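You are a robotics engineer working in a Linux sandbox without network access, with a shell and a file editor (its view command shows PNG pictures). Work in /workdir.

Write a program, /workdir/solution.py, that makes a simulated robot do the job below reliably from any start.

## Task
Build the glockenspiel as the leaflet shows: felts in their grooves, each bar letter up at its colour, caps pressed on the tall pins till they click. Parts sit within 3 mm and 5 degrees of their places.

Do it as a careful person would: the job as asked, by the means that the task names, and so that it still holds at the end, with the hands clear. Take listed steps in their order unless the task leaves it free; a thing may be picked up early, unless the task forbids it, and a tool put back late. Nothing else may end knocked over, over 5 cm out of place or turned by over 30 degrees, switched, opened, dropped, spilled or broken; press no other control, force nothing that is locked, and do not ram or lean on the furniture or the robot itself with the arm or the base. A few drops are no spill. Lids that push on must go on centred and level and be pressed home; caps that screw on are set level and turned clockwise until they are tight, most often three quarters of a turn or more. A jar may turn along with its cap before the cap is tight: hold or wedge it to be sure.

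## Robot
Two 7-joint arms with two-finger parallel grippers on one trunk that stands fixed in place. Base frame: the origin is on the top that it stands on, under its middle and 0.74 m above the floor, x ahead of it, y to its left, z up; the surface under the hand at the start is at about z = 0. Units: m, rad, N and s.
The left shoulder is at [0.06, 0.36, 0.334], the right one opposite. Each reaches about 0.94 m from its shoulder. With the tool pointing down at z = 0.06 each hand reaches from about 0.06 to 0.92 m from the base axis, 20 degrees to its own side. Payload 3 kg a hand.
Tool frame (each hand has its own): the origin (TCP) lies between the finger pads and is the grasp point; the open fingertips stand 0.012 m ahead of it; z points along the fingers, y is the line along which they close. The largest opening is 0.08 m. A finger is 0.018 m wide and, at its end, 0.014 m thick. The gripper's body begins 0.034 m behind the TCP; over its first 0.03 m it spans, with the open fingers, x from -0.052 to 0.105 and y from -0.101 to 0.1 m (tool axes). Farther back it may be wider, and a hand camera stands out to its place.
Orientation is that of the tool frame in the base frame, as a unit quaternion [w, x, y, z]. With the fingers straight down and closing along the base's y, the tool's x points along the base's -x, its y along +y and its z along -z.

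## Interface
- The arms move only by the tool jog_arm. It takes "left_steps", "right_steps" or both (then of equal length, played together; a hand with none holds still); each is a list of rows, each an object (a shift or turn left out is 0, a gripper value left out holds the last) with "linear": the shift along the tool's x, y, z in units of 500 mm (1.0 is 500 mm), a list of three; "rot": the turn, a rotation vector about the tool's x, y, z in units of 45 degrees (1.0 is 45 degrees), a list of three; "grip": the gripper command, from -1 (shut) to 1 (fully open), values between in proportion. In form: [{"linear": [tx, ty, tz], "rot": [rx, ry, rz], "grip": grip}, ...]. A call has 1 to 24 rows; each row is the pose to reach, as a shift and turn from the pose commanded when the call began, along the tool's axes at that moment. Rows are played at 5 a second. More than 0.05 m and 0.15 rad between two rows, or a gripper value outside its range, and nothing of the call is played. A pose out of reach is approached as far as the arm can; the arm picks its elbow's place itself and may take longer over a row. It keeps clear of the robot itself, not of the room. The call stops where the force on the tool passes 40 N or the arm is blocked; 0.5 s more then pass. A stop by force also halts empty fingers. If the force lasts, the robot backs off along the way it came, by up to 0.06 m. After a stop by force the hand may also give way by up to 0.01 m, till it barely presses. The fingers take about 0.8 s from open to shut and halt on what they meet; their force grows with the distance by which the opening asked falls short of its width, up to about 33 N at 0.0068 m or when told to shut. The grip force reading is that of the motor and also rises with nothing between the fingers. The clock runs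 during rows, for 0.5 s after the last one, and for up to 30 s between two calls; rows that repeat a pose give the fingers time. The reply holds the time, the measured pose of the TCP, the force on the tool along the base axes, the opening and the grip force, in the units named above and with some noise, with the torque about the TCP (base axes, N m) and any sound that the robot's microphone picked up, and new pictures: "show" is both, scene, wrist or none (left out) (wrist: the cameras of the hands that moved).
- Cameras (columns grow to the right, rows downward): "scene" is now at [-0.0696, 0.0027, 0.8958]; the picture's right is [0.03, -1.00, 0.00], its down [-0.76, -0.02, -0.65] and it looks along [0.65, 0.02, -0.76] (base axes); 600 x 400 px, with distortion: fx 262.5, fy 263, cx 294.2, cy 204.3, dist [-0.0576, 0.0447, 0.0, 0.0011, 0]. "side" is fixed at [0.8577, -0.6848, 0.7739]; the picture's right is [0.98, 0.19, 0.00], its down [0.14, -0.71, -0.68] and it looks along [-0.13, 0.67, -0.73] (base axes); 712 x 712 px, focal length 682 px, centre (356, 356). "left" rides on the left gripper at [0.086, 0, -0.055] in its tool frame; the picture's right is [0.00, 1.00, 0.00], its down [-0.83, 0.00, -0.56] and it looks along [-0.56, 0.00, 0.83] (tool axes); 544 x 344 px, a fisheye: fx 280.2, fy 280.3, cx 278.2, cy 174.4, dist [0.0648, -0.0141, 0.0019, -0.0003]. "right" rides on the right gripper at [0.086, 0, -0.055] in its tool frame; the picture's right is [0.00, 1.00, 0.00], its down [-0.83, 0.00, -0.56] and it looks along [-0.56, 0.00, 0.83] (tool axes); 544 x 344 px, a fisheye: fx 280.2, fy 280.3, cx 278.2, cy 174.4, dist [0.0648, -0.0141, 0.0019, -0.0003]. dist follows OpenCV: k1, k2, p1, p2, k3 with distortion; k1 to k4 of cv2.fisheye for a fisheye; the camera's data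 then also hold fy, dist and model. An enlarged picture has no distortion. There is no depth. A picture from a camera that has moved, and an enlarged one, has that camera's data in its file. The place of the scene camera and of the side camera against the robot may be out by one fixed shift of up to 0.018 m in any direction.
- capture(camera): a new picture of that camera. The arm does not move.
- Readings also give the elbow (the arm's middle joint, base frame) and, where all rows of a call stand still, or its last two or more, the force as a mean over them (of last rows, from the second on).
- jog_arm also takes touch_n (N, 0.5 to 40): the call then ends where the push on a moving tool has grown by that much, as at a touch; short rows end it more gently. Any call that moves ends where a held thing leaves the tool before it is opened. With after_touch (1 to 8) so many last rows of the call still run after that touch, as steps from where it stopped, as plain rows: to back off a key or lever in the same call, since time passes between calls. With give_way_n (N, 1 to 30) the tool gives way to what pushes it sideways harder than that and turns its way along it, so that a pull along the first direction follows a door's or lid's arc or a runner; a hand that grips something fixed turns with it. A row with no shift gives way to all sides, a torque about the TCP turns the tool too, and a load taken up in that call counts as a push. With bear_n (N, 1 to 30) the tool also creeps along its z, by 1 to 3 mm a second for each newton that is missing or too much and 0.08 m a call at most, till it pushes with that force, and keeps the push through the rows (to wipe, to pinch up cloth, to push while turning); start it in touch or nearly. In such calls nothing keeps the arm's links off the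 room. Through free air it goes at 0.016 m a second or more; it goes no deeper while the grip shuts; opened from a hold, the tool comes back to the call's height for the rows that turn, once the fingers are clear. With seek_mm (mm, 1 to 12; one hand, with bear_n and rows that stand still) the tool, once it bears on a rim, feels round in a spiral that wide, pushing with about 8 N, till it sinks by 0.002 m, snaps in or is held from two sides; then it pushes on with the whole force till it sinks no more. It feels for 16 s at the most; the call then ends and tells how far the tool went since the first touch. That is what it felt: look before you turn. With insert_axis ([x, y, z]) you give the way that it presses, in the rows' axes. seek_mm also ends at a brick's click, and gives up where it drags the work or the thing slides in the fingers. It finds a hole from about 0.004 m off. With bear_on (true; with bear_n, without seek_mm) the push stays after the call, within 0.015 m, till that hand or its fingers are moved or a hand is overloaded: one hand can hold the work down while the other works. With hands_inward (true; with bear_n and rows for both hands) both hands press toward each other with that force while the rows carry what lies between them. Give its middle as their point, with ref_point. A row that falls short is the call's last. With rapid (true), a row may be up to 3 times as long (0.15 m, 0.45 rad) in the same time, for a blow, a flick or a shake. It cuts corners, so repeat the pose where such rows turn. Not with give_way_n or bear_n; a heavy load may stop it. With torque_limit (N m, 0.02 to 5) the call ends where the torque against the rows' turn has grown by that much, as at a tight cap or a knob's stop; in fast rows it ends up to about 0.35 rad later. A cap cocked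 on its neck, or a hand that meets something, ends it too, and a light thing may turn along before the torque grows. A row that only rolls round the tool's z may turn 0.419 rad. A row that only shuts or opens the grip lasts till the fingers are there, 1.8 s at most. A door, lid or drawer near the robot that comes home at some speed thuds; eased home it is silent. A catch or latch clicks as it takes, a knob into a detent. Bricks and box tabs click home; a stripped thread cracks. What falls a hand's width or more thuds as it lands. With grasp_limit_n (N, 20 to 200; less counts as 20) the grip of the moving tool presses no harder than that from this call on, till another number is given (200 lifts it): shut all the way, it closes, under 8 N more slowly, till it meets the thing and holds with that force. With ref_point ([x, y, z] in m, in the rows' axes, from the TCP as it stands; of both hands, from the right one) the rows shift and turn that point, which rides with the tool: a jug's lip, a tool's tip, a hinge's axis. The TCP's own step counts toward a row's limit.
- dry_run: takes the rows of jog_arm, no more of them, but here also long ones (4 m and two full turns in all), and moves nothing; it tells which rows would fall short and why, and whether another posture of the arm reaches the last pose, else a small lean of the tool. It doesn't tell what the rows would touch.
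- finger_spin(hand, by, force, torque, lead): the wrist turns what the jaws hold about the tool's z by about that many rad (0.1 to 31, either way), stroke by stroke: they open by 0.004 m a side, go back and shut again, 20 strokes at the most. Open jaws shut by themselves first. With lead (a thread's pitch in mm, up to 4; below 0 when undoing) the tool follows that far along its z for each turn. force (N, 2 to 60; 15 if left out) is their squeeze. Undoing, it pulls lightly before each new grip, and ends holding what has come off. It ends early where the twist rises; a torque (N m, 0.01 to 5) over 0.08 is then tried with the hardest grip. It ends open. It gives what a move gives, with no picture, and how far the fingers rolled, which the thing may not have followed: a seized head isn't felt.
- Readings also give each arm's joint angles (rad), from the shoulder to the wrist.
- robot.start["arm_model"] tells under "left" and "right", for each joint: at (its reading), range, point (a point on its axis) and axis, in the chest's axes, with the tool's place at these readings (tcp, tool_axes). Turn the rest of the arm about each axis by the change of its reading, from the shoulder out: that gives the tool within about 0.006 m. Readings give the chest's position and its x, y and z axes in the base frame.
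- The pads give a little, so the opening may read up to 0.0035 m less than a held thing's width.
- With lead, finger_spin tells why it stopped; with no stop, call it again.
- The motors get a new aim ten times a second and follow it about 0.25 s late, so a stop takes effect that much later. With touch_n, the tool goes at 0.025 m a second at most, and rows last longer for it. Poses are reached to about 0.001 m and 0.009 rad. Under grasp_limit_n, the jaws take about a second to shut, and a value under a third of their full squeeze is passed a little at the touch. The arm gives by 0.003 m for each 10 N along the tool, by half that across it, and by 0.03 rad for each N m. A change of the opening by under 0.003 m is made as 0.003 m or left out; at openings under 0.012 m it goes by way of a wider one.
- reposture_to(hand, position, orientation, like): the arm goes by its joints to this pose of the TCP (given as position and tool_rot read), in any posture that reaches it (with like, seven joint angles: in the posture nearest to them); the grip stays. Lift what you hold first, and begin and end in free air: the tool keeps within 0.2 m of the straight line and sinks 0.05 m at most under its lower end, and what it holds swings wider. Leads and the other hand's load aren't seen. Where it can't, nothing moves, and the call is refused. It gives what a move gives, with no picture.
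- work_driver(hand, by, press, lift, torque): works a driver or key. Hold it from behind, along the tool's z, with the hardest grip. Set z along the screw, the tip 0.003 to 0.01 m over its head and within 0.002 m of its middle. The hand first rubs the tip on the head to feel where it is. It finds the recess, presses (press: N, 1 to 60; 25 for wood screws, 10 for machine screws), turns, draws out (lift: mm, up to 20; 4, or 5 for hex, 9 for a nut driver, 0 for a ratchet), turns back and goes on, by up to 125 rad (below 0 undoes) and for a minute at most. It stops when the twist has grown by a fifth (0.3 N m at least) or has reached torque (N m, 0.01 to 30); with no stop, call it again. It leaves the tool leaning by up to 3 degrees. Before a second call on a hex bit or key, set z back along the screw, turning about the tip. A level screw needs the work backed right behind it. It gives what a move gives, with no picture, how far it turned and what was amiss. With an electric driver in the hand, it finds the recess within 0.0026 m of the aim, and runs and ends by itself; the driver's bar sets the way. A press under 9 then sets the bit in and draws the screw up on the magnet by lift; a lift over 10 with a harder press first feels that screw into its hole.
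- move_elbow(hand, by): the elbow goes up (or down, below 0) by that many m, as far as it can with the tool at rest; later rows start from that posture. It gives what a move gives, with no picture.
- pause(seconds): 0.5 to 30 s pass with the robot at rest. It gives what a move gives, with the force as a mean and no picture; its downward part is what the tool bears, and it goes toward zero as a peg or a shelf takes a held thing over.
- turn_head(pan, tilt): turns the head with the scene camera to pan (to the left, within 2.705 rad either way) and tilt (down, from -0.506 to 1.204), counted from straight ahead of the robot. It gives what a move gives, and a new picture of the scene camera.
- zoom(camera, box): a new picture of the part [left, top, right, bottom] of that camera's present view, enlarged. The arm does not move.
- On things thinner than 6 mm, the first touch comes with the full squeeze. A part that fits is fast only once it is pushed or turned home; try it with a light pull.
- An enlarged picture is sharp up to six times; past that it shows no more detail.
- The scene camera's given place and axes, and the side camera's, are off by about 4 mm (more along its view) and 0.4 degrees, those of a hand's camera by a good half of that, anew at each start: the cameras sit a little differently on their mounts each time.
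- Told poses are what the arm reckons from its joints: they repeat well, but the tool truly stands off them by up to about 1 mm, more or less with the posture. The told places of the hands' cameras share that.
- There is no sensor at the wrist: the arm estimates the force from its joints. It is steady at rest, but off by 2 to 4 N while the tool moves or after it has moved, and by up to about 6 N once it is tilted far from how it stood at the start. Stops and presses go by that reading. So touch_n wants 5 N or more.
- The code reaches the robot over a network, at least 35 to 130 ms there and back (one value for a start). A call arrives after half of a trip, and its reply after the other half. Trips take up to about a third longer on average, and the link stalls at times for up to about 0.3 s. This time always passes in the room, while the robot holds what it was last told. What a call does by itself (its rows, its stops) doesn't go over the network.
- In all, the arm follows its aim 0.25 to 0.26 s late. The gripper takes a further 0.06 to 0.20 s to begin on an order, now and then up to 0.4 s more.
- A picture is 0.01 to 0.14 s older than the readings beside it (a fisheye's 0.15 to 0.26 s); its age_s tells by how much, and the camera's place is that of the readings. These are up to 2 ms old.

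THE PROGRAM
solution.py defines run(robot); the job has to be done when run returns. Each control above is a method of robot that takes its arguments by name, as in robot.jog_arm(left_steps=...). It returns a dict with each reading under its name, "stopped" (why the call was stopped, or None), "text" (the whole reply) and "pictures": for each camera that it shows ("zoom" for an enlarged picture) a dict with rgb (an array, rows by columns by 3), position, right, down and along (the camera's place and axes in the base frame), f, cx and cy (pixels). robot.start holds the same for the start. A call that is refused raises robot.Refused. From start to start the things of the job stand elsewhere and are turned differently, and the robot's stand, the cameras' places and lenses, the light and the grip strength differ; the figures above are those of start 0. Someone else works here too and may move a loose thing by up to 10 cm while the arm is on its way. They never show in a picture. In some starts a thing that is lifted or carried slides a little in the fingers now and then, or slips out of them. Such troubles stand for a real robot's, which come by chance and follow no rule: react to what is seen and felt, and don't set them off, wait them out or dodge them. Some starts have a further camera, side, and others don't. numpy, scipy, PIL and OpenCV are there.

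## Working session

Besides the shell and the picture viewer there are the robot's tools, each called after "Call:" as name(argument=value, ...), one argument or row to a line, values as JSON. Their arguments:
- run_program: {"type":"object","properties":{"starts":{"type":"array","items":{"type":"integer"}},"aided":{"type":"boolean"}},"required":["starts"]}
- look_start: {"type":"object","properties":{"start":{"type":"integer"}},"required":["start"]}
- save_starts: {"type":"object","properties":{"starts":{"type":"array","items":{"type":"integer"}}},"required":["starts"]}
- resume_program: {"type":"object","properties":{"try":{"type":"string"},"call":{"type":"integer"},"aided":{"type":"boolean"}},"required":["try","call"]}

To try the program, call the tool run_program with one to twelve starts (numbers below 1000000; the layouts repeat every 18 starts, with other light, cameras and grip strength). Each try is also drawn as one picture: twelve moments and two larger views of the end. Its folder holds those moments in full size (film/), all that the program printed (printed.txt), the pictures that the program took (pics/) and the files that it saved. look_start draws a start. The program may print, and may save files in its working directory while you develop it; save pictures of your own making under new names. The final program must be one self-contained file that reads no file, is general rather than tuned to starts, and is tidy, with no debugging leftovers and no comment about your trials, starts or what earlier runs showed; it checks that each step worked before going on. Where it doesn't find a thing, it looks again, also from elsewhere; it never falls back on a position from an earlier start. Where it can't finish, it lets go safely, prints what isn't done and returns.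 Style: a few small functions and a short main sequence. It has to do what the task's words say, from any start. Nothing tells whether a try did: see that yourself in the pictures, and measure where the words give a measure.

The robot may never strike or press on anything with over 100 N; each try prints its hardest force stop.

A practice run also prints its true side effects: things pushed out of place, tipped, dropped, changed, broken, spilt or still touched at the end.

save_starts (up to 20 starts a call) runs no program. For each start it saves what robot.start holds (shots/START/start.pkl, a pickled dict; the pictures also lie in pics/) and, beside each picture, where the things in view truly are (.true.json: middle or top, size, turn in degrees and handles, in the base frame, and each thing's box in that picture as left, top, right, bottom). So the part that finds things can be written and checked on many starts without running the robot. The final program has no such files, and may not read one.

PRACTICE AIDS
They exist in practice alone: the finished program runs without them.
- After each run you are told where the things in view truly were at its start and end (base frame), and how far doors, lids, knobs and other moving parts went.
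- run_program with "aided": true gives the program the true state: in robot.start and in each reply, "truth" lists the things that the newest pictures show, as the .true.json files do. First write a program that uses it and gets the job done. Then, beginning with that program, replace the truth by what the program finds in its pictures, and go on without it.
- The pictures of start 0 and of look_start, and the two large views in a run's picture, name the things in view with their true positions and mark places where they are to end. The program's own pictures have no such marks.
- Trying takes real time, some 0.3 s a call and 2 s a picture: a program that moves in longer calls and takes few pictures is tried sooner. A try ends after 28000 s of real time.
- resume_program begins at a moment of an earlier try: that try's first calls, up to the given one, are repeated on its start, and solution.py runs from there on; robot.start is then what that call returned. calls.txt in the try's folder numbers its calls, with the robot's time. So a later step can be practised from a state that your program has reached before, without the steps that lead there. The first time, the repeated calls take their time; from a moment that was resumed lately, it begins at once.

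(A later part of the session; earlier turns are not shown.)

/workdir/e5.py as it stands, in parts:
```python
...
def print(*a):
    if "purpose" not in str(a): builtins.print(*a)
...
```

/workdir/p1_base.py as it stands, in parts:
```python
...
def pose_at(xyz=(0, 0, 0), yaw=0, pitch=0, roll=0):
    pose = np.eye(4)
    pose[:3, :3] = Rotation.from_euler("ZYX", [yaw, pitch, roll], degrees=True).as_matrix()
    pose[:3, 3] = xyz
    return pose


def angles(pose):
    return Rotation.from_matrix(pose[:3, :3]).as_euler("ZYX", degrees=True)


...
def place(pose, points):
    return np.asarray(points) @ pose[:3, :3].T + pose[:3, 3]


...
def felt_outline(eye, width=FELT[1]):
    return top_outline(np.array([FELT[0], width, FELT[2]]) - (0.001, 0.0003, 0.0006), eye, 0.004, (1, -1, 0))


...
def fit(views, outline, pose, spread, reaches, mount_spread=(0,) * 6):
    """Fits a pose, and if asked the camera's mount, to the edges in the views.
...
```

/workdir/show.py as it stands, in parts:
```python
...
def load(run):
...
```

```bash
cd /workdir && python3 tr.py 20_63 "bar E" | grep -v "fit bar[0-9] \[[0-9]*\].* 0\.[0-5].$" | cut -c1-220; python3 tr.py 20_64 "far felt" | cut -c1-200; python3 tr.py 20_65 "far felt" | cut -c1-200
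```

```text
bar E
 fit bar3 [32] (574.7 -280.1 24.0 | 90.07 0.00 0.00) 0.70
 fit bar2 [32] (684.6 -280.2 24.0 | 89.81 0.00 0.00) 0.84
 fit bar2 [32] (592.6 -85.2 61.2 | -0.32 0.00 0.00) 0.69
 fit bar2 [32] (592.5 -85.1 61.1 | -0.30 0.00 0.00) 0.68
 fit bar2 [32] (592.6 -84.7 60.6 | -0.32 0.00 0.00) 0.68
 fit bar2 [32] (685.1 -280.3 24.2 | 87.30 0.00 0.00) 0.61
 fit bar2 [32] (684.7 -280.2 23.9 | 89.80 0.00 0.00) 0.84
 fit bar2 [32] (684.8 -280.1 24.0 | 90.47 0.00 0.00) 0.78
 fit bar2 [32] (592.8 -84.4 60.2 | -0.32 0.00 0.00) 0.68
 fit bar2 [33] (683.9 -279.9 24.5 | 90.00 0.30 -0.07) 0.88
  plan (-1.59, '(683.9 -279.9 33.8 | 90.00 0.30 0.00)', (0, 0, 0, 0.0, 5.7, 0.016))
   . 238.4 r (685.3 -278.5 38.3 | 89.84 0.08 -0.41) e[1.35 -1.42 4.52] w 0.0399 E [0.33, -0.34, 0.52] F [-0.4, 0.3, 1.6] {'touch_n': 7} !! stopped in row 8: TOUCH
MISSED the fingers met something on their way
 fit bar2 [34] (684.8 -280.3 24.3 | 90.01 0.00 0.00) 0.79
 fit bar2 [34] (594.6 -84.5 60.3 | -0.25 0.00 0.00) 0.65
 fit bar2 [34] (684.6 -280.4 24.3 | 89.34 0.00 0.00) 0.76
 fit bar2 [34] (684.8 -280.3 24.3 | 90.01 0.00 0.00) 0.79
 fit bar2 [34] (594.6 -84.1 59.8 | -0.24 0.00 0.00) 0.65
 fit bar2 [35] (684.2 -280.0 24.3 | 90.00 0.31 -0.13) 0.87
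  plan (-1.09, '(684.2 -299.9 33.8 | 90.00 0.31 0.00)', (0, -20, 0, 0.0, 5.7, 0.016))
  held (20.0 -0.0 -9.3 | 0.00 0.00 -0.13) w 0.0229 roll 0
 fit bar2 [36] (593.7 -43.4 83.3 | -0.06 -0.87 -0.33) 0.73
  in hand (19.7 0.2 -9.2 | 0.02 -0.92 -0.21)
 fit bar2 [37] (594.4 -43.5 55.8 | -0.12 0.39 -0.11) 0.82

the far felt
 fit felt [18] (616.9 -40.3 44.6 | 86.65 0.00 0.00) 0.93
 fit felt [18] (617.6 -29.3 45.7 | 86.65 0.00 0.00) 0.88
 fit felt [18] (819.0 -41.2 19.1 | 89.59 0.00 0.00) 0.94
 fit felt [19, 20] (819.3 -40.5 18.1 | 89.84 -0.07 -0.00) 0.81
  plan (-1.17, '(817.1 -113.2 29.8 | 90.11 -3.18 -9.51)', (0, -72, 0, 0.0, 6.1, 0.016))
  held (71.9 0.3 -15.9 | 0.25 3.11 9.51) w 0.0078 roll 0
 fit felt [21] (674.1 -39.7 88.3 | 92.52 -0.34 0.10) 0.84
  in hand (71.9 0.0 -16.3 | -0.10 2.75 -0.02)
MISSED it does not lie in the fingers as it should
 fit felt [22] (771.3 -42.6 18.8 | 89.60 0.00 0.00) 0.91
 fit felt [23, 24] (771.0 -41.9 18.2 | 89.48 0.01 -0.00) 0.82
  plan (-1.6, '(770.3 -113.9 30.2 | 89.48 0.01 -0.00)', (0, -72, 0, 0.0, 7.0, 0.016))
  held (72.0 -0.0 -12.0 | 0.00 0.00 -0.00) w 0.0076 roll 0
 fit felt [25] (674.0 -39.5 87.2 | 92.88 -0.51 -0.13) 0.69
  in hand (72.0 -0.0 -12.7 | -0.01 -0.65 0.00)
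  depth 0.03175
 fit felt [26, 27] (673.2 -41.3 43.4 | 93.03 -0.04 -0.00) 0.86

the far felt
 fit felt [21] (566.0 58.9 44.7 | 87.05 0.00 0.00) 0.91
 fit felt [21] (767.7 59.3 18.2 | 90.07 0.00 0.00) 0.95
 fit felt [21] (566.6 70.0 45.2 | 87.04 0.00 0.00) 0.88
 fit felt [22, 23] (768.3 59.0 17.5 | 90.09 -0.07 -0.00) 0.78
  plan (-1.59, '(767.3 -13.5 29.3 | 90.23 -2.70 -5.40)', (0, -72, 0, 0.0, 6.5, 0.016))
  held (71.9 0.1 -15.3 | 0.12 2.63 5.40) w 0.0078 roll 0
 fit felt [24] (622.4 60.8 87.2 | 92.79 -0.46 -0.07) 0.70
  in hand (71.9 0.2 -15.8 | -0.10 2.07 -0.01)
MISSED it does not lie in the fingers as it should
 fit felt [25] (719.0 61.6 18.1 | 90.45 0.00 0.00) 0.84
 fit felt [26, 27] (719.0 61.1 17.2 | 90.48 -0.13 -0.00) 0.77
  plan (-1.47, '(719.6 -10.9 29.7 | 90.48 -0.13 -0.00)', (0, -72, 0, 0.6, 6.4, 0.016))
  held (72.0 0.0 -12.6 | -0.00 0.00 -0.00) w 0.0078 roll 0
 fit felt [28] (623.6 59.5 86.4 | 92.79 -0.73 0.09) 0.80
  in hand (72.0 0.1 -13.1 | -0.13 -0.51 0.00)
  depth -0.07937
 fit felt [29, 30] (622.2 59.6 42.9 | 93.66 -0.08 -0.00) 0.84
```

```bash
cd /workdir && for d in runs/020* runs/017*; do echo $d $(grep "fit frame \[[0-9]*, " $d/trace.txt | sed 's/.*(\(.*\) |.*/\1/' | tail -1); awk '/===== bar low/{exit} /^  depth|off seat|in hand/{print "    ", $0}' $d/trace.txt | grep -v "off seat \[-\?[0-9.]* -\?[0-9]\{2,3\}\." | tr -d '\n' | sed 's/  */ /g; s/in hand/\n    in hand/g'; echo; done | cut -c1-170
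```

```text
runs/020_start54 593.8 9.2 37.7
 
    in hand (72.0 -0.1 -12.2 | 0.03 0.14 0.00) depth 0.5116 off seat [-0.55 0.22 -2.04 | -0.00 -0.01 0.02] 
    in hand (72.0 -0.1 -13.1 | 0.01 0.68 -0.00) depth 4.003 
    in hand (72.0 -0.1 -12.7 | -0.02 -0.50 0.00) depth -0.7685 off seat [-0.90 0.08 -2.04 | -0.00 -0.02 0.00]
runs/020_start57 596.7 9.1 38.8

runs/020_start60 594.0 10.6 38.6
 
    in hand (72.0 0.1 -12.3 | 0.04 -0.38 -0.00) depth -0.1411 off seat [-0.07 0.38 -2.00 | -0.00 -0.04 0.18] 
    in hand (72.0 0.0 -13.3 | -0.04 0.40 -0.00) depth 0.2295 off seat [-0.21 0.57 -1.69 | -0.00 -0.08 0.19]
runs/020_start61 594.4 10.6 38.3
 
    in hand (72.0 -0.0 -12.7 | -0.02 -0.59 0.00) depth 2.49 off seat [0.85 0.45 -2.20 | 0.00 -0.11 0.07] 
    in hand (72.0 0.0 -13.6 | -0.01 0.10 -0.00) depth 2.358 off seat [10.02 -0.90 -0.99 | 0.00 1.36 0.03] off seat [-89.48 -0.64 1.54 | -0.01 1.33 0.02] 
    in hand (72.0 -0.0 -12.5 | -0.03 -0.50 0.00) depth 0.6299 off seat [-0.23 -0.81 -2.26 | -0.00 -0.09 0.12]
runs/020_start62 594.5 9.8 38.1
 
    in hand (72.0 -0.1 -12.1 | 0.00 -0.08 -0.00) depth 0.5606 off seat [-1.16 -0.54 -1.94 | -0.00 0.09 -0.11] 
    in hand (72.0 -0.0 -13.1 | 0.03 0.58 0.00) depth 0.5691 off seat [0.34 0.28 -1.67 | -0.00 0.01 0.04]
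runs/020_start63 594.1 10.3 38.5
 
    in hand (72.0 0.1 -12.5 | -0.01 -0.35 0.00) depth 2.173 off seat [-0.27 0.46 -1.89 | -0.00 -0.09 0.08] 
    in hand (72.0 0.0 -13.5 | -0.14 0.24 -0.00) depth 0.1387 off seat [-0.45 0.23 -2.05 | -0.00 -0.10 0.26]
runs/020_start64 645.0 -40.6 38.7
 
    in hand (72.0 -0.0 -12.8 | 0.01 -0.56 -0.00) depth 2.73 off seat [0.67 0.58 -2.31 | 0.00 -0.08 -0.02] 
    in hand (71.9 0.0 -16.3 | -0.10 2.75 -0.02) 
    in hand (72.0 -0.0 -12.7 | -0.01 -0.65 0.00) depth 0.03175 off seat [-0.51 0.31 -2.26 | 0.00 -0.04 0.07]
runs/020_start65 594.0 59.8 38.3
 
    in hand (72.0 0.1 -12.9 | -0.14 -0.64 0.00) depth 2.489 off seat [0.75 0.54 -2.29 | 0.00 -0.08 0.24] 
    in hand (71.9 0.2 -15.8 | -0.10 2.07 -0.01) 
    in hand (72.0 0.1 -13.1 | -0.13 -0.51 0.00) depth -0.07937 off seat [-0.20 0.29 -2.31 | 0.00 -0.08 0.41]
runs/020_start66 595.9 60.5 38.1
 
    in hand (72.0 -0.0 -13.1 | 0.00 -0.61 -0.00) depth 2.715 off seat [0.90 0.32 -2.18 | -0.00 0.01 0.00] 
    in hand (72.0 -0.0 -14.7 | -0.04 1.08 -0.00) depth 0.2336 off seat [-0.88 0.56 -2.44 | 0.00 -0.08 0.02]
runs/020_start67 594.6 10.8 38.0
 
    in hand (72.0 0.0 -12.5 | -0.09 -0.26 0.00) depth 0.2712 off seat [-1.27 -0.39 -1.81 | -0.00 -0.18 0.32] 
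    in hand (72.0 0.0 -13.4 | -0.10 0.58 -0.00) depth 0.4988 off seat [0.21 -0.47 -2.00 | -0.00 -0.09 0.41]
runs/020_start69 593.6 10.3 38.0
 
    in hand (72.0 -0.0 -12.0 | 0.08 0.01 0.00) depth 0.6775 off seat [-1.09 0.22 -1.84 | -0.00 0.02 -0.12] 
    in hand (72.0 -0.1 -13.2 | 0.01 0.51 -0.00) depth -0.09203 off seat [-0.26 0.74 -1.72 | -0.00 -0.01 -0.04]
runs/020_start70 594.8 11.3 37.7
 
    in hand (72.0 0.1 -12.3 | 0.00 -0.29 -0.00) depth 3.215 off seat [-1.72 -0.87 0.72 | -0.00 0.93 0.06] 
    in hand (72.0 0.0 -12.3 | -0.01 -0.31 0.00) depth 3.537 
    in hand (72.0 -0.0 -12.5 | 0.01 -0.38 -0.00) depth -0.3283 off seat [0.46 -0.09 -1.57 | 0.00 -0.11 0.16] 
    in hand (71.9 0.1 -14.8 | -0.09 2.20 -0.01) 
    in hand (72.0 0.0 -12.3 | -0.03 -0.35 0.00) depth 0.4021 off seat [-0.87 0.18 -1.84 | 0.00 -0.06 0.25]
runs/017_start19 594.0 -40.4 37.8
 
    in hand (72.0 0.0 -12.4 | -0.13 -0.35 0.00) depth 2.66 off seat [-2.12 -0.84 0.67 | 0.00 0.90 0.14] 
    in hand (72.0 0.0 -12.4 | -0.11 -0.34 0.00) depth -0.2863 off seat [1.03 -0.03 -1.72 | -0.00 -0.06 0.16] 
    in hand (72.0 0.1 -12.3 | -0.07 -0.27 0.00) depth 0.2492 off seat [-1.24 -0.32 -1.73 | -0.00 -0.05 0.02]
runs/017_start20 595.1 9.2 38.6
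 
    in hand (72.0 0.0 -12.3 | -0.07 -0.33 0.00) depth -0.1187 off seat [-0.17 0.54 -1.85 | -0.00 -0.10 0.02] 
    in hand (72.0 0.1 -13.1 | -0.07 0.53 -0.00) depth 0.2212 off seat [0.68 -0.38 -1.81 | -0.00 -0.08 0.10]
runs/017_start22 594.4 9.2 39.0
 
    in hand (72.0 -0.1 -13.2 | 0.15 0.53 0.00) depth 0.4135 off seat [0.25 0.15 -2.01 | 0.00 0.03 -0.25] 
    in hand (108.0 0.0 -12.0 | -0.01 0.04 -0.00) depth 0.5662 off seat [-0.77 0.13 -1.85 | -0.00 0.10 0.05]
runs/017_start23 595.7 -40.9 38.3
 
    in hand (72.0 -0.1 -12.5 | 0.04 -0.49 -0.00) depth 0.2884 off seat [0.15 -0.26 -2.05 | 0.00 -0.09 0.05] 
    in hand (72.0 -0.0 -12.6 | -0.05 -0.64 0.00) depth 2.973 off seat [0.59 0.42 -2.19 | 0.00 -0.01 0.10]
runs/017_start50 595.4 9.4 38.4
 
    in hand (72.0 0.0 -12.4 | 0.05 -0.16 -0.00) depth 3.271 off seat [-2.39 -0.63 0.49 | 0.00 0.96 0.08] 
    in hand (72.0 -0.0 -12.2 | -0.00 -0.23 0.00) depth -0.2042 off seat [0.42 0.27 -2.12 | -0.00 -0.01 0.13] 
    in hand (72.0 -0.0 -13.3 | 0.01 0.44 -0.00) depth 0.09482 off seat [-1.25 -0.34 -1.87 | -0.00 -0.00 0.04]
runs/017_start53 594.7 10.7 38.4
 
    in hand (72.0 -0.1 -12.2 | 0.02 -0.10 -0.00) depth 0.6789 off seat [-0.36 -0.04 -2.26 | -0.00 0.01 -0.04] 
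    in hand (72.0 -0.0 -13.0 | -0.02 0.79 -0.00) depth 0.02358 off seat [0.19 -0.01 -2.00 | -0.00 0.02 0.15]
```

```bash
cd /workdir && python3 tr.py 20_65 "cap of B" "cap of F" "cap of E" "cap of D" | grep -B3 -A3 "MISSED" | cut -c1-220
```

```text
  local [213.1 247.7 -29.8]
  plan (12.93, '(815.7 308.2 17.5 | 0.05 0.00 0.00)', (60, 0.006, 0, 686))
   . 613.5 l (816.1 308.1 25.8 | -0.11 0.00 0.00) e[0.45 -0.12 8.30] w 0.0211 E [0.38, 0.32, 0.41] F [3.3, 0.5, 0.6] {'touch_n': 7} !! stopped in row 6: TOUCH
MISSED the fingers met something on their way
  pinpoint 0.51
  axis 34 0.01 next 0.59
 fit cap [77, 78] (823.3 285.8 7.2 | 16.93 89.43 -16.93) 0.78
--
  local [ 130.5 -458.2  -31.4]
  plan (11.39, '(725.0 -398.3 13.1 | 82.09 0.00 0.00)', (90, 0, np.float64(0.2), 614))
   . 897.5 r (725.5 -399.4 20.8 | 82.13 -0.04 -0.65) e[-1.11 -0.64 7.79] w 0.0239 E [0.35, -0.33, 0.49] F [2.0, 1.9, 2.7] {'touch_n': 7} !! stopped in row 6: TOUCH
MISSED the fingers met something on their way
  pinpoint 0.34
  axis 58 -0.01 next 0.51
 fit cap [110, 111] (724.3 -203.3 19.1 | -105.83 89.12 -164.17) 0.77
--
  local [ 130.7 -458.7  -31. ]
  plan (12.53, '(725.2 -398.7 13.2 | 81.94 0.00 0.00)', (90, 0, 0, 697))
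   . 1005 r (725.7 -399.1 20.0 | 81.97 -0.03 -0.48) e[-0.35 -0.59 6.75] w 0.0239 E [0.34, -0.41, 0.49] F [0.8, 1.3, 3.6] {'touch_n': 7} !! stopped in row 6: TOUCH
MISSED the fingers met something on their way
  pinpoint 0.34
  axis 149 0.02 next 0.54
 fit cap [123, 124] (724.6 -165.4 18.6 | 149.33 88.75 0.48) 0.75
--
  local [ 130.5 -458.2  -31.6]
  plan (12.15, '(725.0 -398.2 13.1 | 82.30 0.00 0.00)', (90, 0, np.float64(0.4), 651))
   . 1110 r (725.2 -398.1 19.3 | 82.13 -0.02 -0.32) e[0.21 -0.13 6.29] w 0.0236 E [0.34, -0.41, 0.49] F [0.6, 1.3, 4.7] {'touch_n': 7} !! stopped in row 6: TOUCH
MISSED the fingers met something on their way
  pinpoint 0.34
  axis 51 -0.01 next 0.53
 fit cap [136, 137] (753.0 -296.7 18.9 | -109.28 89.56 -160.72) 0.76
```

```bash
cd /workdir && cat > t23.py <<'EOF'
exec(open('show.py').read().split("if __name__")[0])
for run in ['20_57','20_54','20_63','20_66','20_70','20_65']:
    L,view=load(run)
    for n,l in enumerate(L[:12]):
        if l['frame'] is None and l['pic'].get('model')=='fisheye':
            v=view(n); f=l['fits'][0][1]
            out=[]
            for d in (pose_at(),pose_at((0,.036,0)),pose_at((0,-.036,0)),pose_at(yaw=180),pose_at((.03,0,0))):
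                out.append(fit([v],frame_outline,f@d,(0.01,0.01,0,0,0,3),(0.008,0.006,0.004,0.002))[1])
            print(run,n,np.round(out,2))
    if run=='20_57': continue
    seen=set()
    for n,l in enumerate(L):
        for name,pose,score in l['fits']:
            if name=='felt' and n+1<len(L) and any(p is pose or np.array_equal(p,pose) for _,p,_ in L[n+1]['fits']):
                vs=[view(n),view(n+1)]
                out=[]
                for w in (0.010,0.008,0.007):
                    p,s,_=fit(vs,lambda e:felt_outline(e,w),pose,(0.005,0.005,0.005,0,2,2),(0.008,0.005,0.003,0.002,0.001))
                    out.append((np.round(1000*place(inv(l['frame']),p[:3,3]),1).tolist(),round(float(s),2)))
                print('   felt',n,out)
EOF
python3 t23.py
```

```text
20_57 0 [0.55 0.41 0.41 0.34 0.17]
20_57 6 [0.42 0.32 0.36 0.21 0.15]
20_57 7 [0.47 0.37 0.39 0.22 0.14]
20_57 8 [0.41 0.32 0.35 0.28 0.2 ]
20_54 0 [0.66 0.41 0.45 0.32 0.19]
20_54 6 [0.65 0.43 0.42 0.32 0.13]
   felt 13 [([127.0, -0.2, -20.8], 0.78), ([126.9, 0.3, -19.7], 0.83), ([126.9, 0.5, -19.2], 0.81)]
   felt 16 [([-28.8, -0.6, 5.0], 0.76), ([-28.7, -0.8, 6.1], 0.77), ([-28.8, -1.5, 6.8], 0.75)]
   felt 19 [([174.3, 0.4, -21.1], 0.73), ([174.1, 0.4, -19.9], 0.84), ([174.0, 0.5, -19.5], 0.83)]
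   felt 23 [([124.3, -2.1, -20.8], 0.8), ([124.2, -1.8, -19.7], 0.86), ([124.2, -1.8, -19.2], 0.84)]
   felt 26 [([28.5, -0.9, 5.0], 0.84), ([28.5, -1.0, 6.1], 0.85), ([28.5, -1.0, 6.7], 0.8)]
20_63 0 [0.67 0.4  0.43 0.33 0.21]
20_63 6 [0.53 0.42 0.43 0.3  0.15]
   felt 13 [([127.0, 0.1, -20.7], 0.81), ([127.0, -0.2, -19.6], 0.85), ([126.9, -0.2, -19.0], 0.83)]
   felt 16 [([-29.0, -0.2, 5.1], 0.8), ([-29.0, -0.6, 6.3], 0.78), ([-29.3, -5.5, 7.0], 0.79)]
   felt 19 [([174.1, -0.5, -20.7], 0.77), ([173.9, 0.2, -19.5], 0.85), ([173.9, 0.0, -19.0], 0.82)]
   felt 22 [([28.3, -0.5, 5.0], 0.83), ([28.2, -0.2, 6.1], 0.85), ([28.2, 0.6, 6.7], 0.82)]
20_66 0 [0.73 0.46 0.47 0.32 0.22]
20_66 6 [0.64 0.42 0.44 0.3  0.15]
   felt 13 [([127.1, 0.5, -21.0], 0.75), ([127.0, 0.4, -20.0], 0.8), ([127.0, 0.1, -19.5], 0.78)]
   felt 16 [([-28.8, 0.9, 4.8], 0.74), ([-28.5, 5.8, 6.1], 0.72), ([-28.5, 5.3, 6.7], 0.72)]
   felt 19 [([178.3, -33.6, -21.0], 0.77), ([178.1, -33.5, -19.9], 0.8), ([178.0, -33.7, -19.2], 0.75)]
   felt 22 [([28.0, -1.0, 4.5], 0.8), ([28.0, -0.8, 5.7], 0.81), ([28.0, -1.5, 6.3], 0.78)]
20_70 0 [0.7  0.44 0.45 0.35 0.22]
20_70 6 [0.58 0.44 0.44 0.29 0.19]
   felt 13 [([127.0, -0.2, -20.8], 0.85), ([127.0, -0.1, -19.7], 0.91), ([126.9, -0.3, -19.1], 0.87)]
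   felt 16 [([160.1, -59.0, -20.5], 0.87), ([160.0, -59.0, -19.4], 0.91), ([160.0, -58.9, -18.8], 0.86)]
   felt 19 [([-27.7, -1.8, 7.7], 0.85), ([-27.7, -1.5, 8.8], 0.87), ([-27.7, -1.1, 9.4], 0.85)]
   felt 23 [([125.9, 0.3, -20.6], 0.83), ([125.8, 0.7, -19.6], 0.9), ([125.7, 1.0, -19.0], 0.85)]
   felt 26 [([126.5, 1.3, -20.6], 0.88), ([126.4, 1.4, -19.5], 0.92), ([126.4, 1.2, -18.9], 0.87)]
   felt 30 [([-28.4, 0.5, 5.4], 0.82), ([-28.4, 0.6, 6.5], 0.82), ([-28.3, 1.5, 7.1], 0.79)]
   felt 33 [([193.4, 0.1, -21.2], 0.84), ([193.1, 1.0, -19.9], 0.91), ([193.0, 1.0, -19.4], 0.89)]
   felt 37 [([125.4, 0.5, -20.5], 0.86), ([125.3, 0.2, -19.4], 0.92), ([125.3, 0.2, -18.8], 0.87)]
   felt 40 [([28.4, -0.9, 5.2], 0.88), ([28.4, -0.9, 6.2], 0.9), ([28.4, -1.8, 6.9], 0.85)]
20_65 0 [0.5  0.41 0.39 0.28 0.19]
20_65 6 [0.62 0.42 0.46 0.31 0.16]
   felt 13 [([127.1, -0.5, -20.8], 0.77), ([127.1, -0.6, -19.8], 0.82), ([127.1, -0.7, -19.2], 0.78)]
   felt 16 [([124.9, 1.2, -20.7], 0.77), ([124.8, 1.5, -19.6], 0.81), ([124.8, 1.7, -19.1], 0.79)]
   felt 19 [([-29.0, 0.9, 4.7], 0.8), ([-29.0, 1.2, 5.9], 0.78), ([-28.8, 5.1, 6.5], 0.78)]
   felt 22 [([174.4, -1.0, -20.8], 0.78), ([174.1, -0.5, -19.6], 0.85), ([174.0, -0.3, -19.1], 0.82)]
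   felt 26 [([125.1, 1.2, -21.0], 0.77), ([125.0, 1.6, -19.9], 0.83), ([125.0, 1.5, -19.3], 0.81)]
   felt 29 [([28.2, -0.2, 4.7], 0.84), ([28.2, 0.1, 5.8], 0.87), ([28.3, -0.5, 6.4], 0.82)]
```

```bash
cd /workdir && cat > t24.py <<'EOF'
exec(open('show.py').read().split("if __name__")[0])
for run in ['20_54','20_63','20_66','20_70','20_65','20_61','20_69','20_62']:
    L,view=load(run)
    vs=[view(n) for n in range(7,12)]
    f=vs[0].info['fits'][0][1]; out=[]
    for d in (pose_at(),pose_at((0,.036,0)),pose_at((0,-.036,0)),pose_at(yaw=180)):
        vs=[view(n) for n in range(7,12)]
        out.append(fit(vs,frame_outline,f@d,(0.005, 0.005, 0.0005, 0, 0, 2),(0.005, 0.005, 0.003, 0.002, 0.001, 0.0006), (0.003,) * 3 + (0.4,) * 3)[1])
    print(run,np.round(out,2))
    for n,l in enumerate(L):
        if l['opening']<0.009 and l['fits'] and l['fits'][0][0]=='felt':
            v=view(n); h=inv(v.hand)@l['fits'][0][1]
            if h[2,3]<-0.0129: continue
            out=[]
            for w in (0.008,0.0084,0.0087,0.009):
                p,s,_=fit([v],lambda e:felt_outline(e,w),v.hand@pose_at((h[0,3],0,-0.0102)),(0, 0.0003, 0.0007, 0, 0.5, 0.3), (0.006, 0.004, 0.002, 0.001, 0.0006))
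                q=inv(v.hand)@p
                out.append(f'z{q[2,3]*1000:.1f} p{angles(q)[1]:.2f} s{s:.2f}')
            print('   ',n,' | '.join(out))
EOF
python3 t24.py; python3 show.py 20_70 3 0.9 18 19 20 21 28 39
```

```text
20_54 [0.65 0.38 0.49 0.27]
    15 z-9.8 p0.39 s0.53 | z-10.0 p0.26 s0.68 | z-10.4 p-0.12 s0.68 | z-10.6 p-0.40 s0.62
    25 z-10.1 p0.10 s0.89 | z-10.7 p-0.44 s0.82 | z-10.9 p-0.71 s0.65 | z-10.8 p-0.60 s0.40
20_63 [0.66 0.39 0.49 0.28]
    15 z-10.2 p-0.01 s0.70 | z-10.6 p-0.36 s0.69 | z-10.9 p-0.67 s0.61 | z-10.9 p-0.66 s0.39
20_66 [0.62 0.36 0.47 0.28]
20_70 [0.67 0.4  0.51 0.29]
    18 z-10.0 p0.16 s0.72 | z-10.4 p-0.18 s0.72 | z-10.6 p-0.37 s0.68 | z-10.7 p-0.55 s0.61
    21 z-10.1 p0.09 s0.75 | z-10.4 p-0.25 s0.74 | z-10.7 p-0.50 s0.72 | z-10.9 p-0.74 s0.48
    28 z-10.2 p-0.00 s0.74 | z-10.5 p-0.32 s0.76 | z-10.7 p-0.58 s0.63 | z-10.9 p-0.69 s0.49
    39 z-10.1 p0.13 s0.69 | z-10.4 p-0.28 s0.73 | z-10.8 p-0.61 s0.65 | z-11.0 p-0.77 s0.46
20_65 [0.64 0.36 0.48 0.28]
    18 z-10.4 p-0.20 s0.79 | z-10.9 p-0.69 s0.69 | z-10.7 p-0.47 s0.45 | z-10.5 p-0.33 s0.47
20_61 [0.67 0.39 0.49 0.29]
    15 z-10.3 p-0.04 s0.76 | z-10.6 p-0.43 s0.69 | z-10.8 p-0.65 s0.54 | z-10.8 p-0.59 s0.31
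    27 z-10.3 p-0.03 s0.84 | z-10.7 p-0.46 s0.75 | z-10.9 p-0.69 s0.56 | z-10.8 p-0.59 s0.33
20_69 [0.66 0.39 0.5  0.29]
    15 z-9.9 p0.28 s0.68 | z-10.2 p-0.01 s0.79 | z-10.5 p-0.33 s0.73 | z-10.9 p-0.68 s0.65
20_62 [0.68 0.41 0.51 0.3 ]
    15 z-9.9 p0.32 s0.73 | z-10.3 p-0.13 s0.80 | z-10.6 p-0.41 s0.77 | z-10.9 p-0.69 s0.68
```

View /workdir/tmp/m1.png

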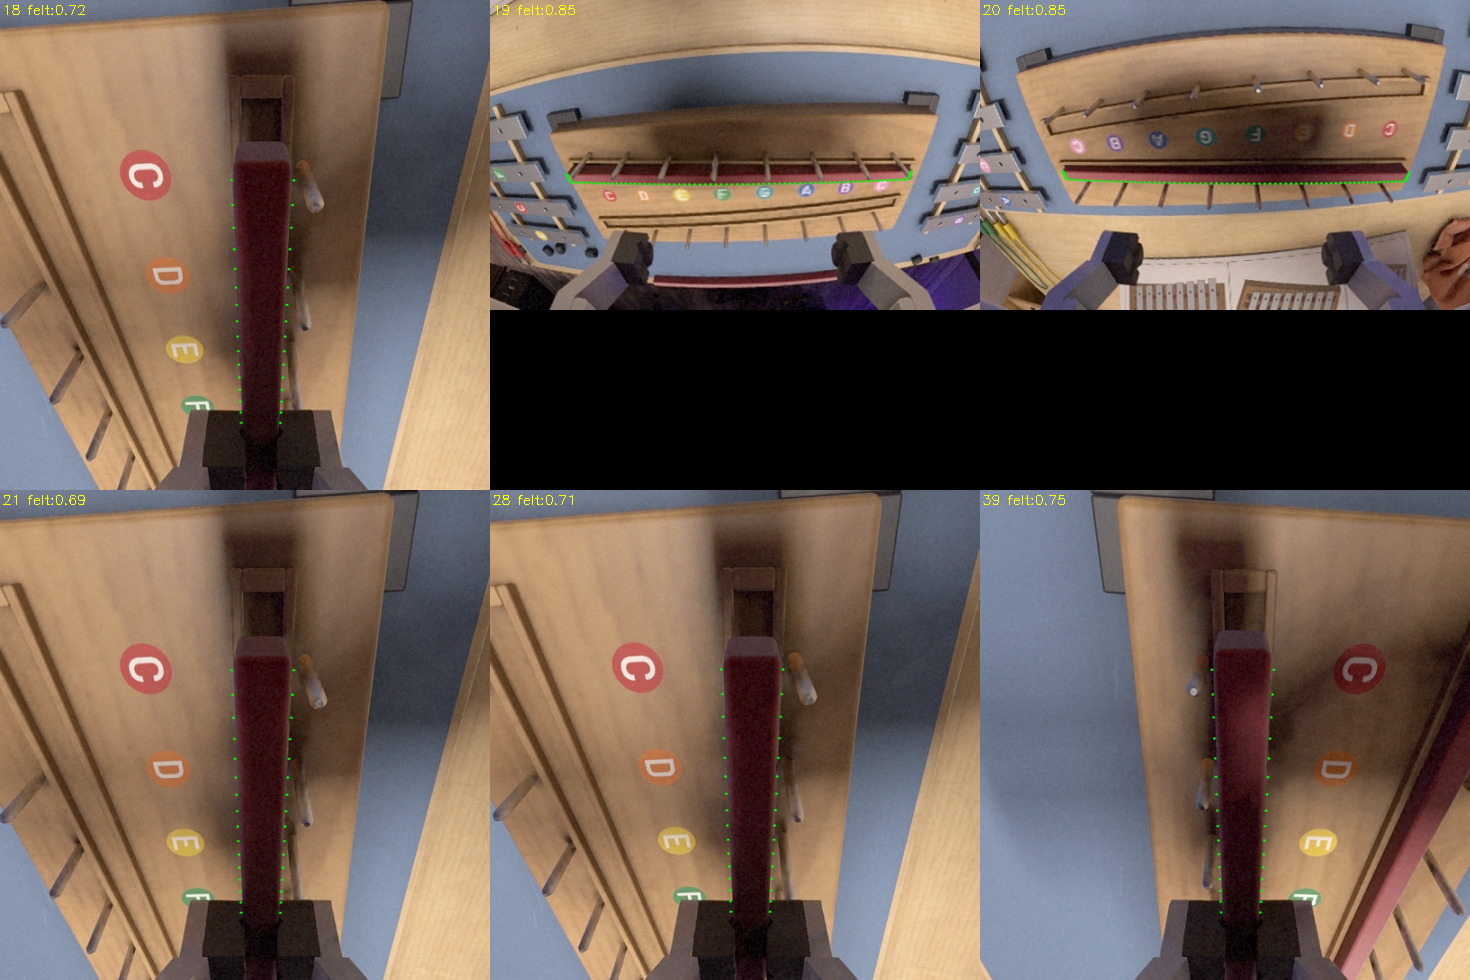

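```bash
cd /workdir && python3 tr.py 20_61 "far felt" -m | sed -n 1,60p | grep -v "^   \. .*e\[[^]]*\] w 0.08" | cut -c1-200 | head -40; python3 show.py 20_61 2 1.3 21 22 23 24
```

```text
the far felt
 fit felt [18] (566.4 10.4 44.4 | 86.84 0.00 0.00) 0.92
 fit felt [18] (567.1 21.5 45.2 | 86.84 0.00 0.00) 0.89
 fit felt [18] (768.5 10.4 18.2 | 89.93 0.00 0.00) 0.95
 fit felt [19, 20] (768.6 10.6 17.6 | 90.08 -0.01 -0.00) 0.80
  off seat [-7.92 -145.42 -27.70 | -0.00 -0.01 -3.07]
  plan (-1.6, '(768.3 -61.5 29.5 | 90.09 -0.79 -1.84)', (0, -72, 0, 0.0, 6.8, 0.016))
   . 121.8 r (767.9 -60.9 64.5 | 90.18 -0.81 -1.95) e[0.67 0.35 -0.06] w 0.026 E [0.37, -0.28, 0.42] F [0.1, -0.9, -0.5]  
   . 124 r (768.4 -62.2 29.8 | 90.18 -0.81 -1.95) e[-0.63 -0.15 0.24] w 0.026 E [0.37, -0.28, 0.4] F [0.4, 0.1, -0.2] {'touch_n': 7} 
   . 125.3 r (768.6 -62.5 30.1 | 89.85 -0.81 -1.62) e[-0.30 -0.21 0.30] w 0.0078 E [0.37, -0.28, 0.39] F [0.5, 1.4, 0.1]  
  held (72.0 0.0 -13.0 | 0.01 0.77 1.84) w 0.0078 roll 0
   . 126.5 r (768.3 -61.9 99.6 | 89.85 -0.81 -1.62) e[0.59 0.32 -0.68] w 0.0078 E [0.36, -0.28, 0.44] F [0.9, 1.0, -0.4]  
   . 128.8 r (626.8 -61.5 98.9 | 93.00 -0.49 -0.01) e[0.03 0.05 -0.38] w 0.0078 E [0.31, -0.31, 0.54] F [0.2, -0.2, -1.1]  
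 fit felt [21] (623.1 10.7 85.8 | 93.02 -0.46 0.00) 0.67
  in hand (72.0 0.0 -13.6 | -0.01 0.10 -0.00)
   . 131.6 r (627.7 -58.6 61.6 | 93.49 -0.08 7.94) e[0.51 -0.28 0.30] w 0.0078 E [0.33, -0.31, 0.5] F [0.2, 1.4, 0.1] {'touch_n': 7} 
   . 134.8 r (627.6 -62.7 59.1 | 92.92 0.41 -0.23) e[-1.37 -0.65 2.36] w 0.0078 E [0.32, -0.3, 0.52] F [0.5, -0.2, 4.2]  
  depth 2.358
   . 135.5 r (627.8 -61.8 59.4 | 93.00 0.16 0.00) e[-0.49 -0.90 0.66] w 0.0078 E [0.32, -0.3, 0.52] F [1.8, -2.2, 3.9]  
   . 137.2 r (628.0 -61.9 59.3 | 93.00 0.16 0.00) e[-0.11 -0.19 -0.10] w 0.0177 E [0.32, -0.3, 0.52] F [0.7, 0.7, -1.6]  
   . 138.1 r (625.4 -61.1 97.0 | 93.49 -0.81 -0.02) e[0.94 2.55 -3.22] w 0.0177 E [0.31, -0.31, 0.54] F [1.5, -0.1, -0.7]  
 fit felt [22, 23] (623.3 20.6 44.3 | 93.18 1.36 0.00) 0.60
  off seat [10.02 -0.90 -0.99 | 0.00 1.36 0.03]
 fit ffelt [22, 23] (622.9 10.6 45.3 | 93.15 0.00 0.00) 0.00
 fit felt [24] (628.8 -82.0 45.7 | 93.59 0.00 0.00) 0.85
 fit felt [24] (628.7 -79.6 45.8 | 93.60 0.00 0.00) 0.86
 fit felt [24] (566.5 10.5 44.3 | 86.87 0.00 0.00) 0.92
 fit felt [24] (567.1 21.4 45.2 | 86.87 0.00 0.00) 0.89
 fit felt [24] (565.8 -2.8 45.2 | 86.87 0.00 0.00) 0.87
 fit felt [25, 26] (628.5 -78.8 46.8 | 93.17 1.33 -0.01) 0.74
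  off seat [-89.48 -0.64 1.54 | -0.01 1.33 0.02]
  plan (-1.6, '(632.4 -150.3 60.5 | 93.17 1.33 -0.00)', (0, -72, 0, 0.0, 7.0, 0.016))
   . 173.8 r (632.3 -149.6 95.4 | 93.24 1.13 0.03) e[0.73 0.12 -0.05] w 0.0262 E [0.3, -0.34, 0.56] F [1.8, -0.6, 0.2]  
   . 176 r (632.6 -150.6 60.1 | 93.24 1.13 0.03) e[-0.28 -0.13 -0.38] w 0.0262 E [0.31, -0.34, 0.54] F [0.3, 0.2, 0.3] {'touch_n': 7} 
   . 177.3 r (632.6 -150.7 60.0 | 93.24 1.13 0.03) e[-0.10 0.01 -0.10] w 0.0078 E [0.31, -0.34, 0.54] F [0.5, 0.2, 0.1]  
  held (72.0 0.0 -12.0 | -0.00 0.00 -0.01) w 0.0078 roll 0
   . 178.3 r (631.8 -150.2 100.6 | 93.32 1.30 0.04) e[0.54 0.77 0.35] w 0.0078 E [0.29, -0.34, 0.56] F [2.4, 0.4, -1.1]  
   . 180.4 r (628.0 -61.4 98.9 | 93.08 0.17 -0.32) e[-0.14 -1.10 -0.36] w 0.0078 E [0.31, -0.3, 0.54] F [1.7, -0.9, -0.8]  
 fit felt [27] (624.4 11.0 86.2 | 93.12 -0.36 -0.29) 0.73
  in hand (72.0 -0.0 -12.5 | -0.03 -0.50 0.00)
```

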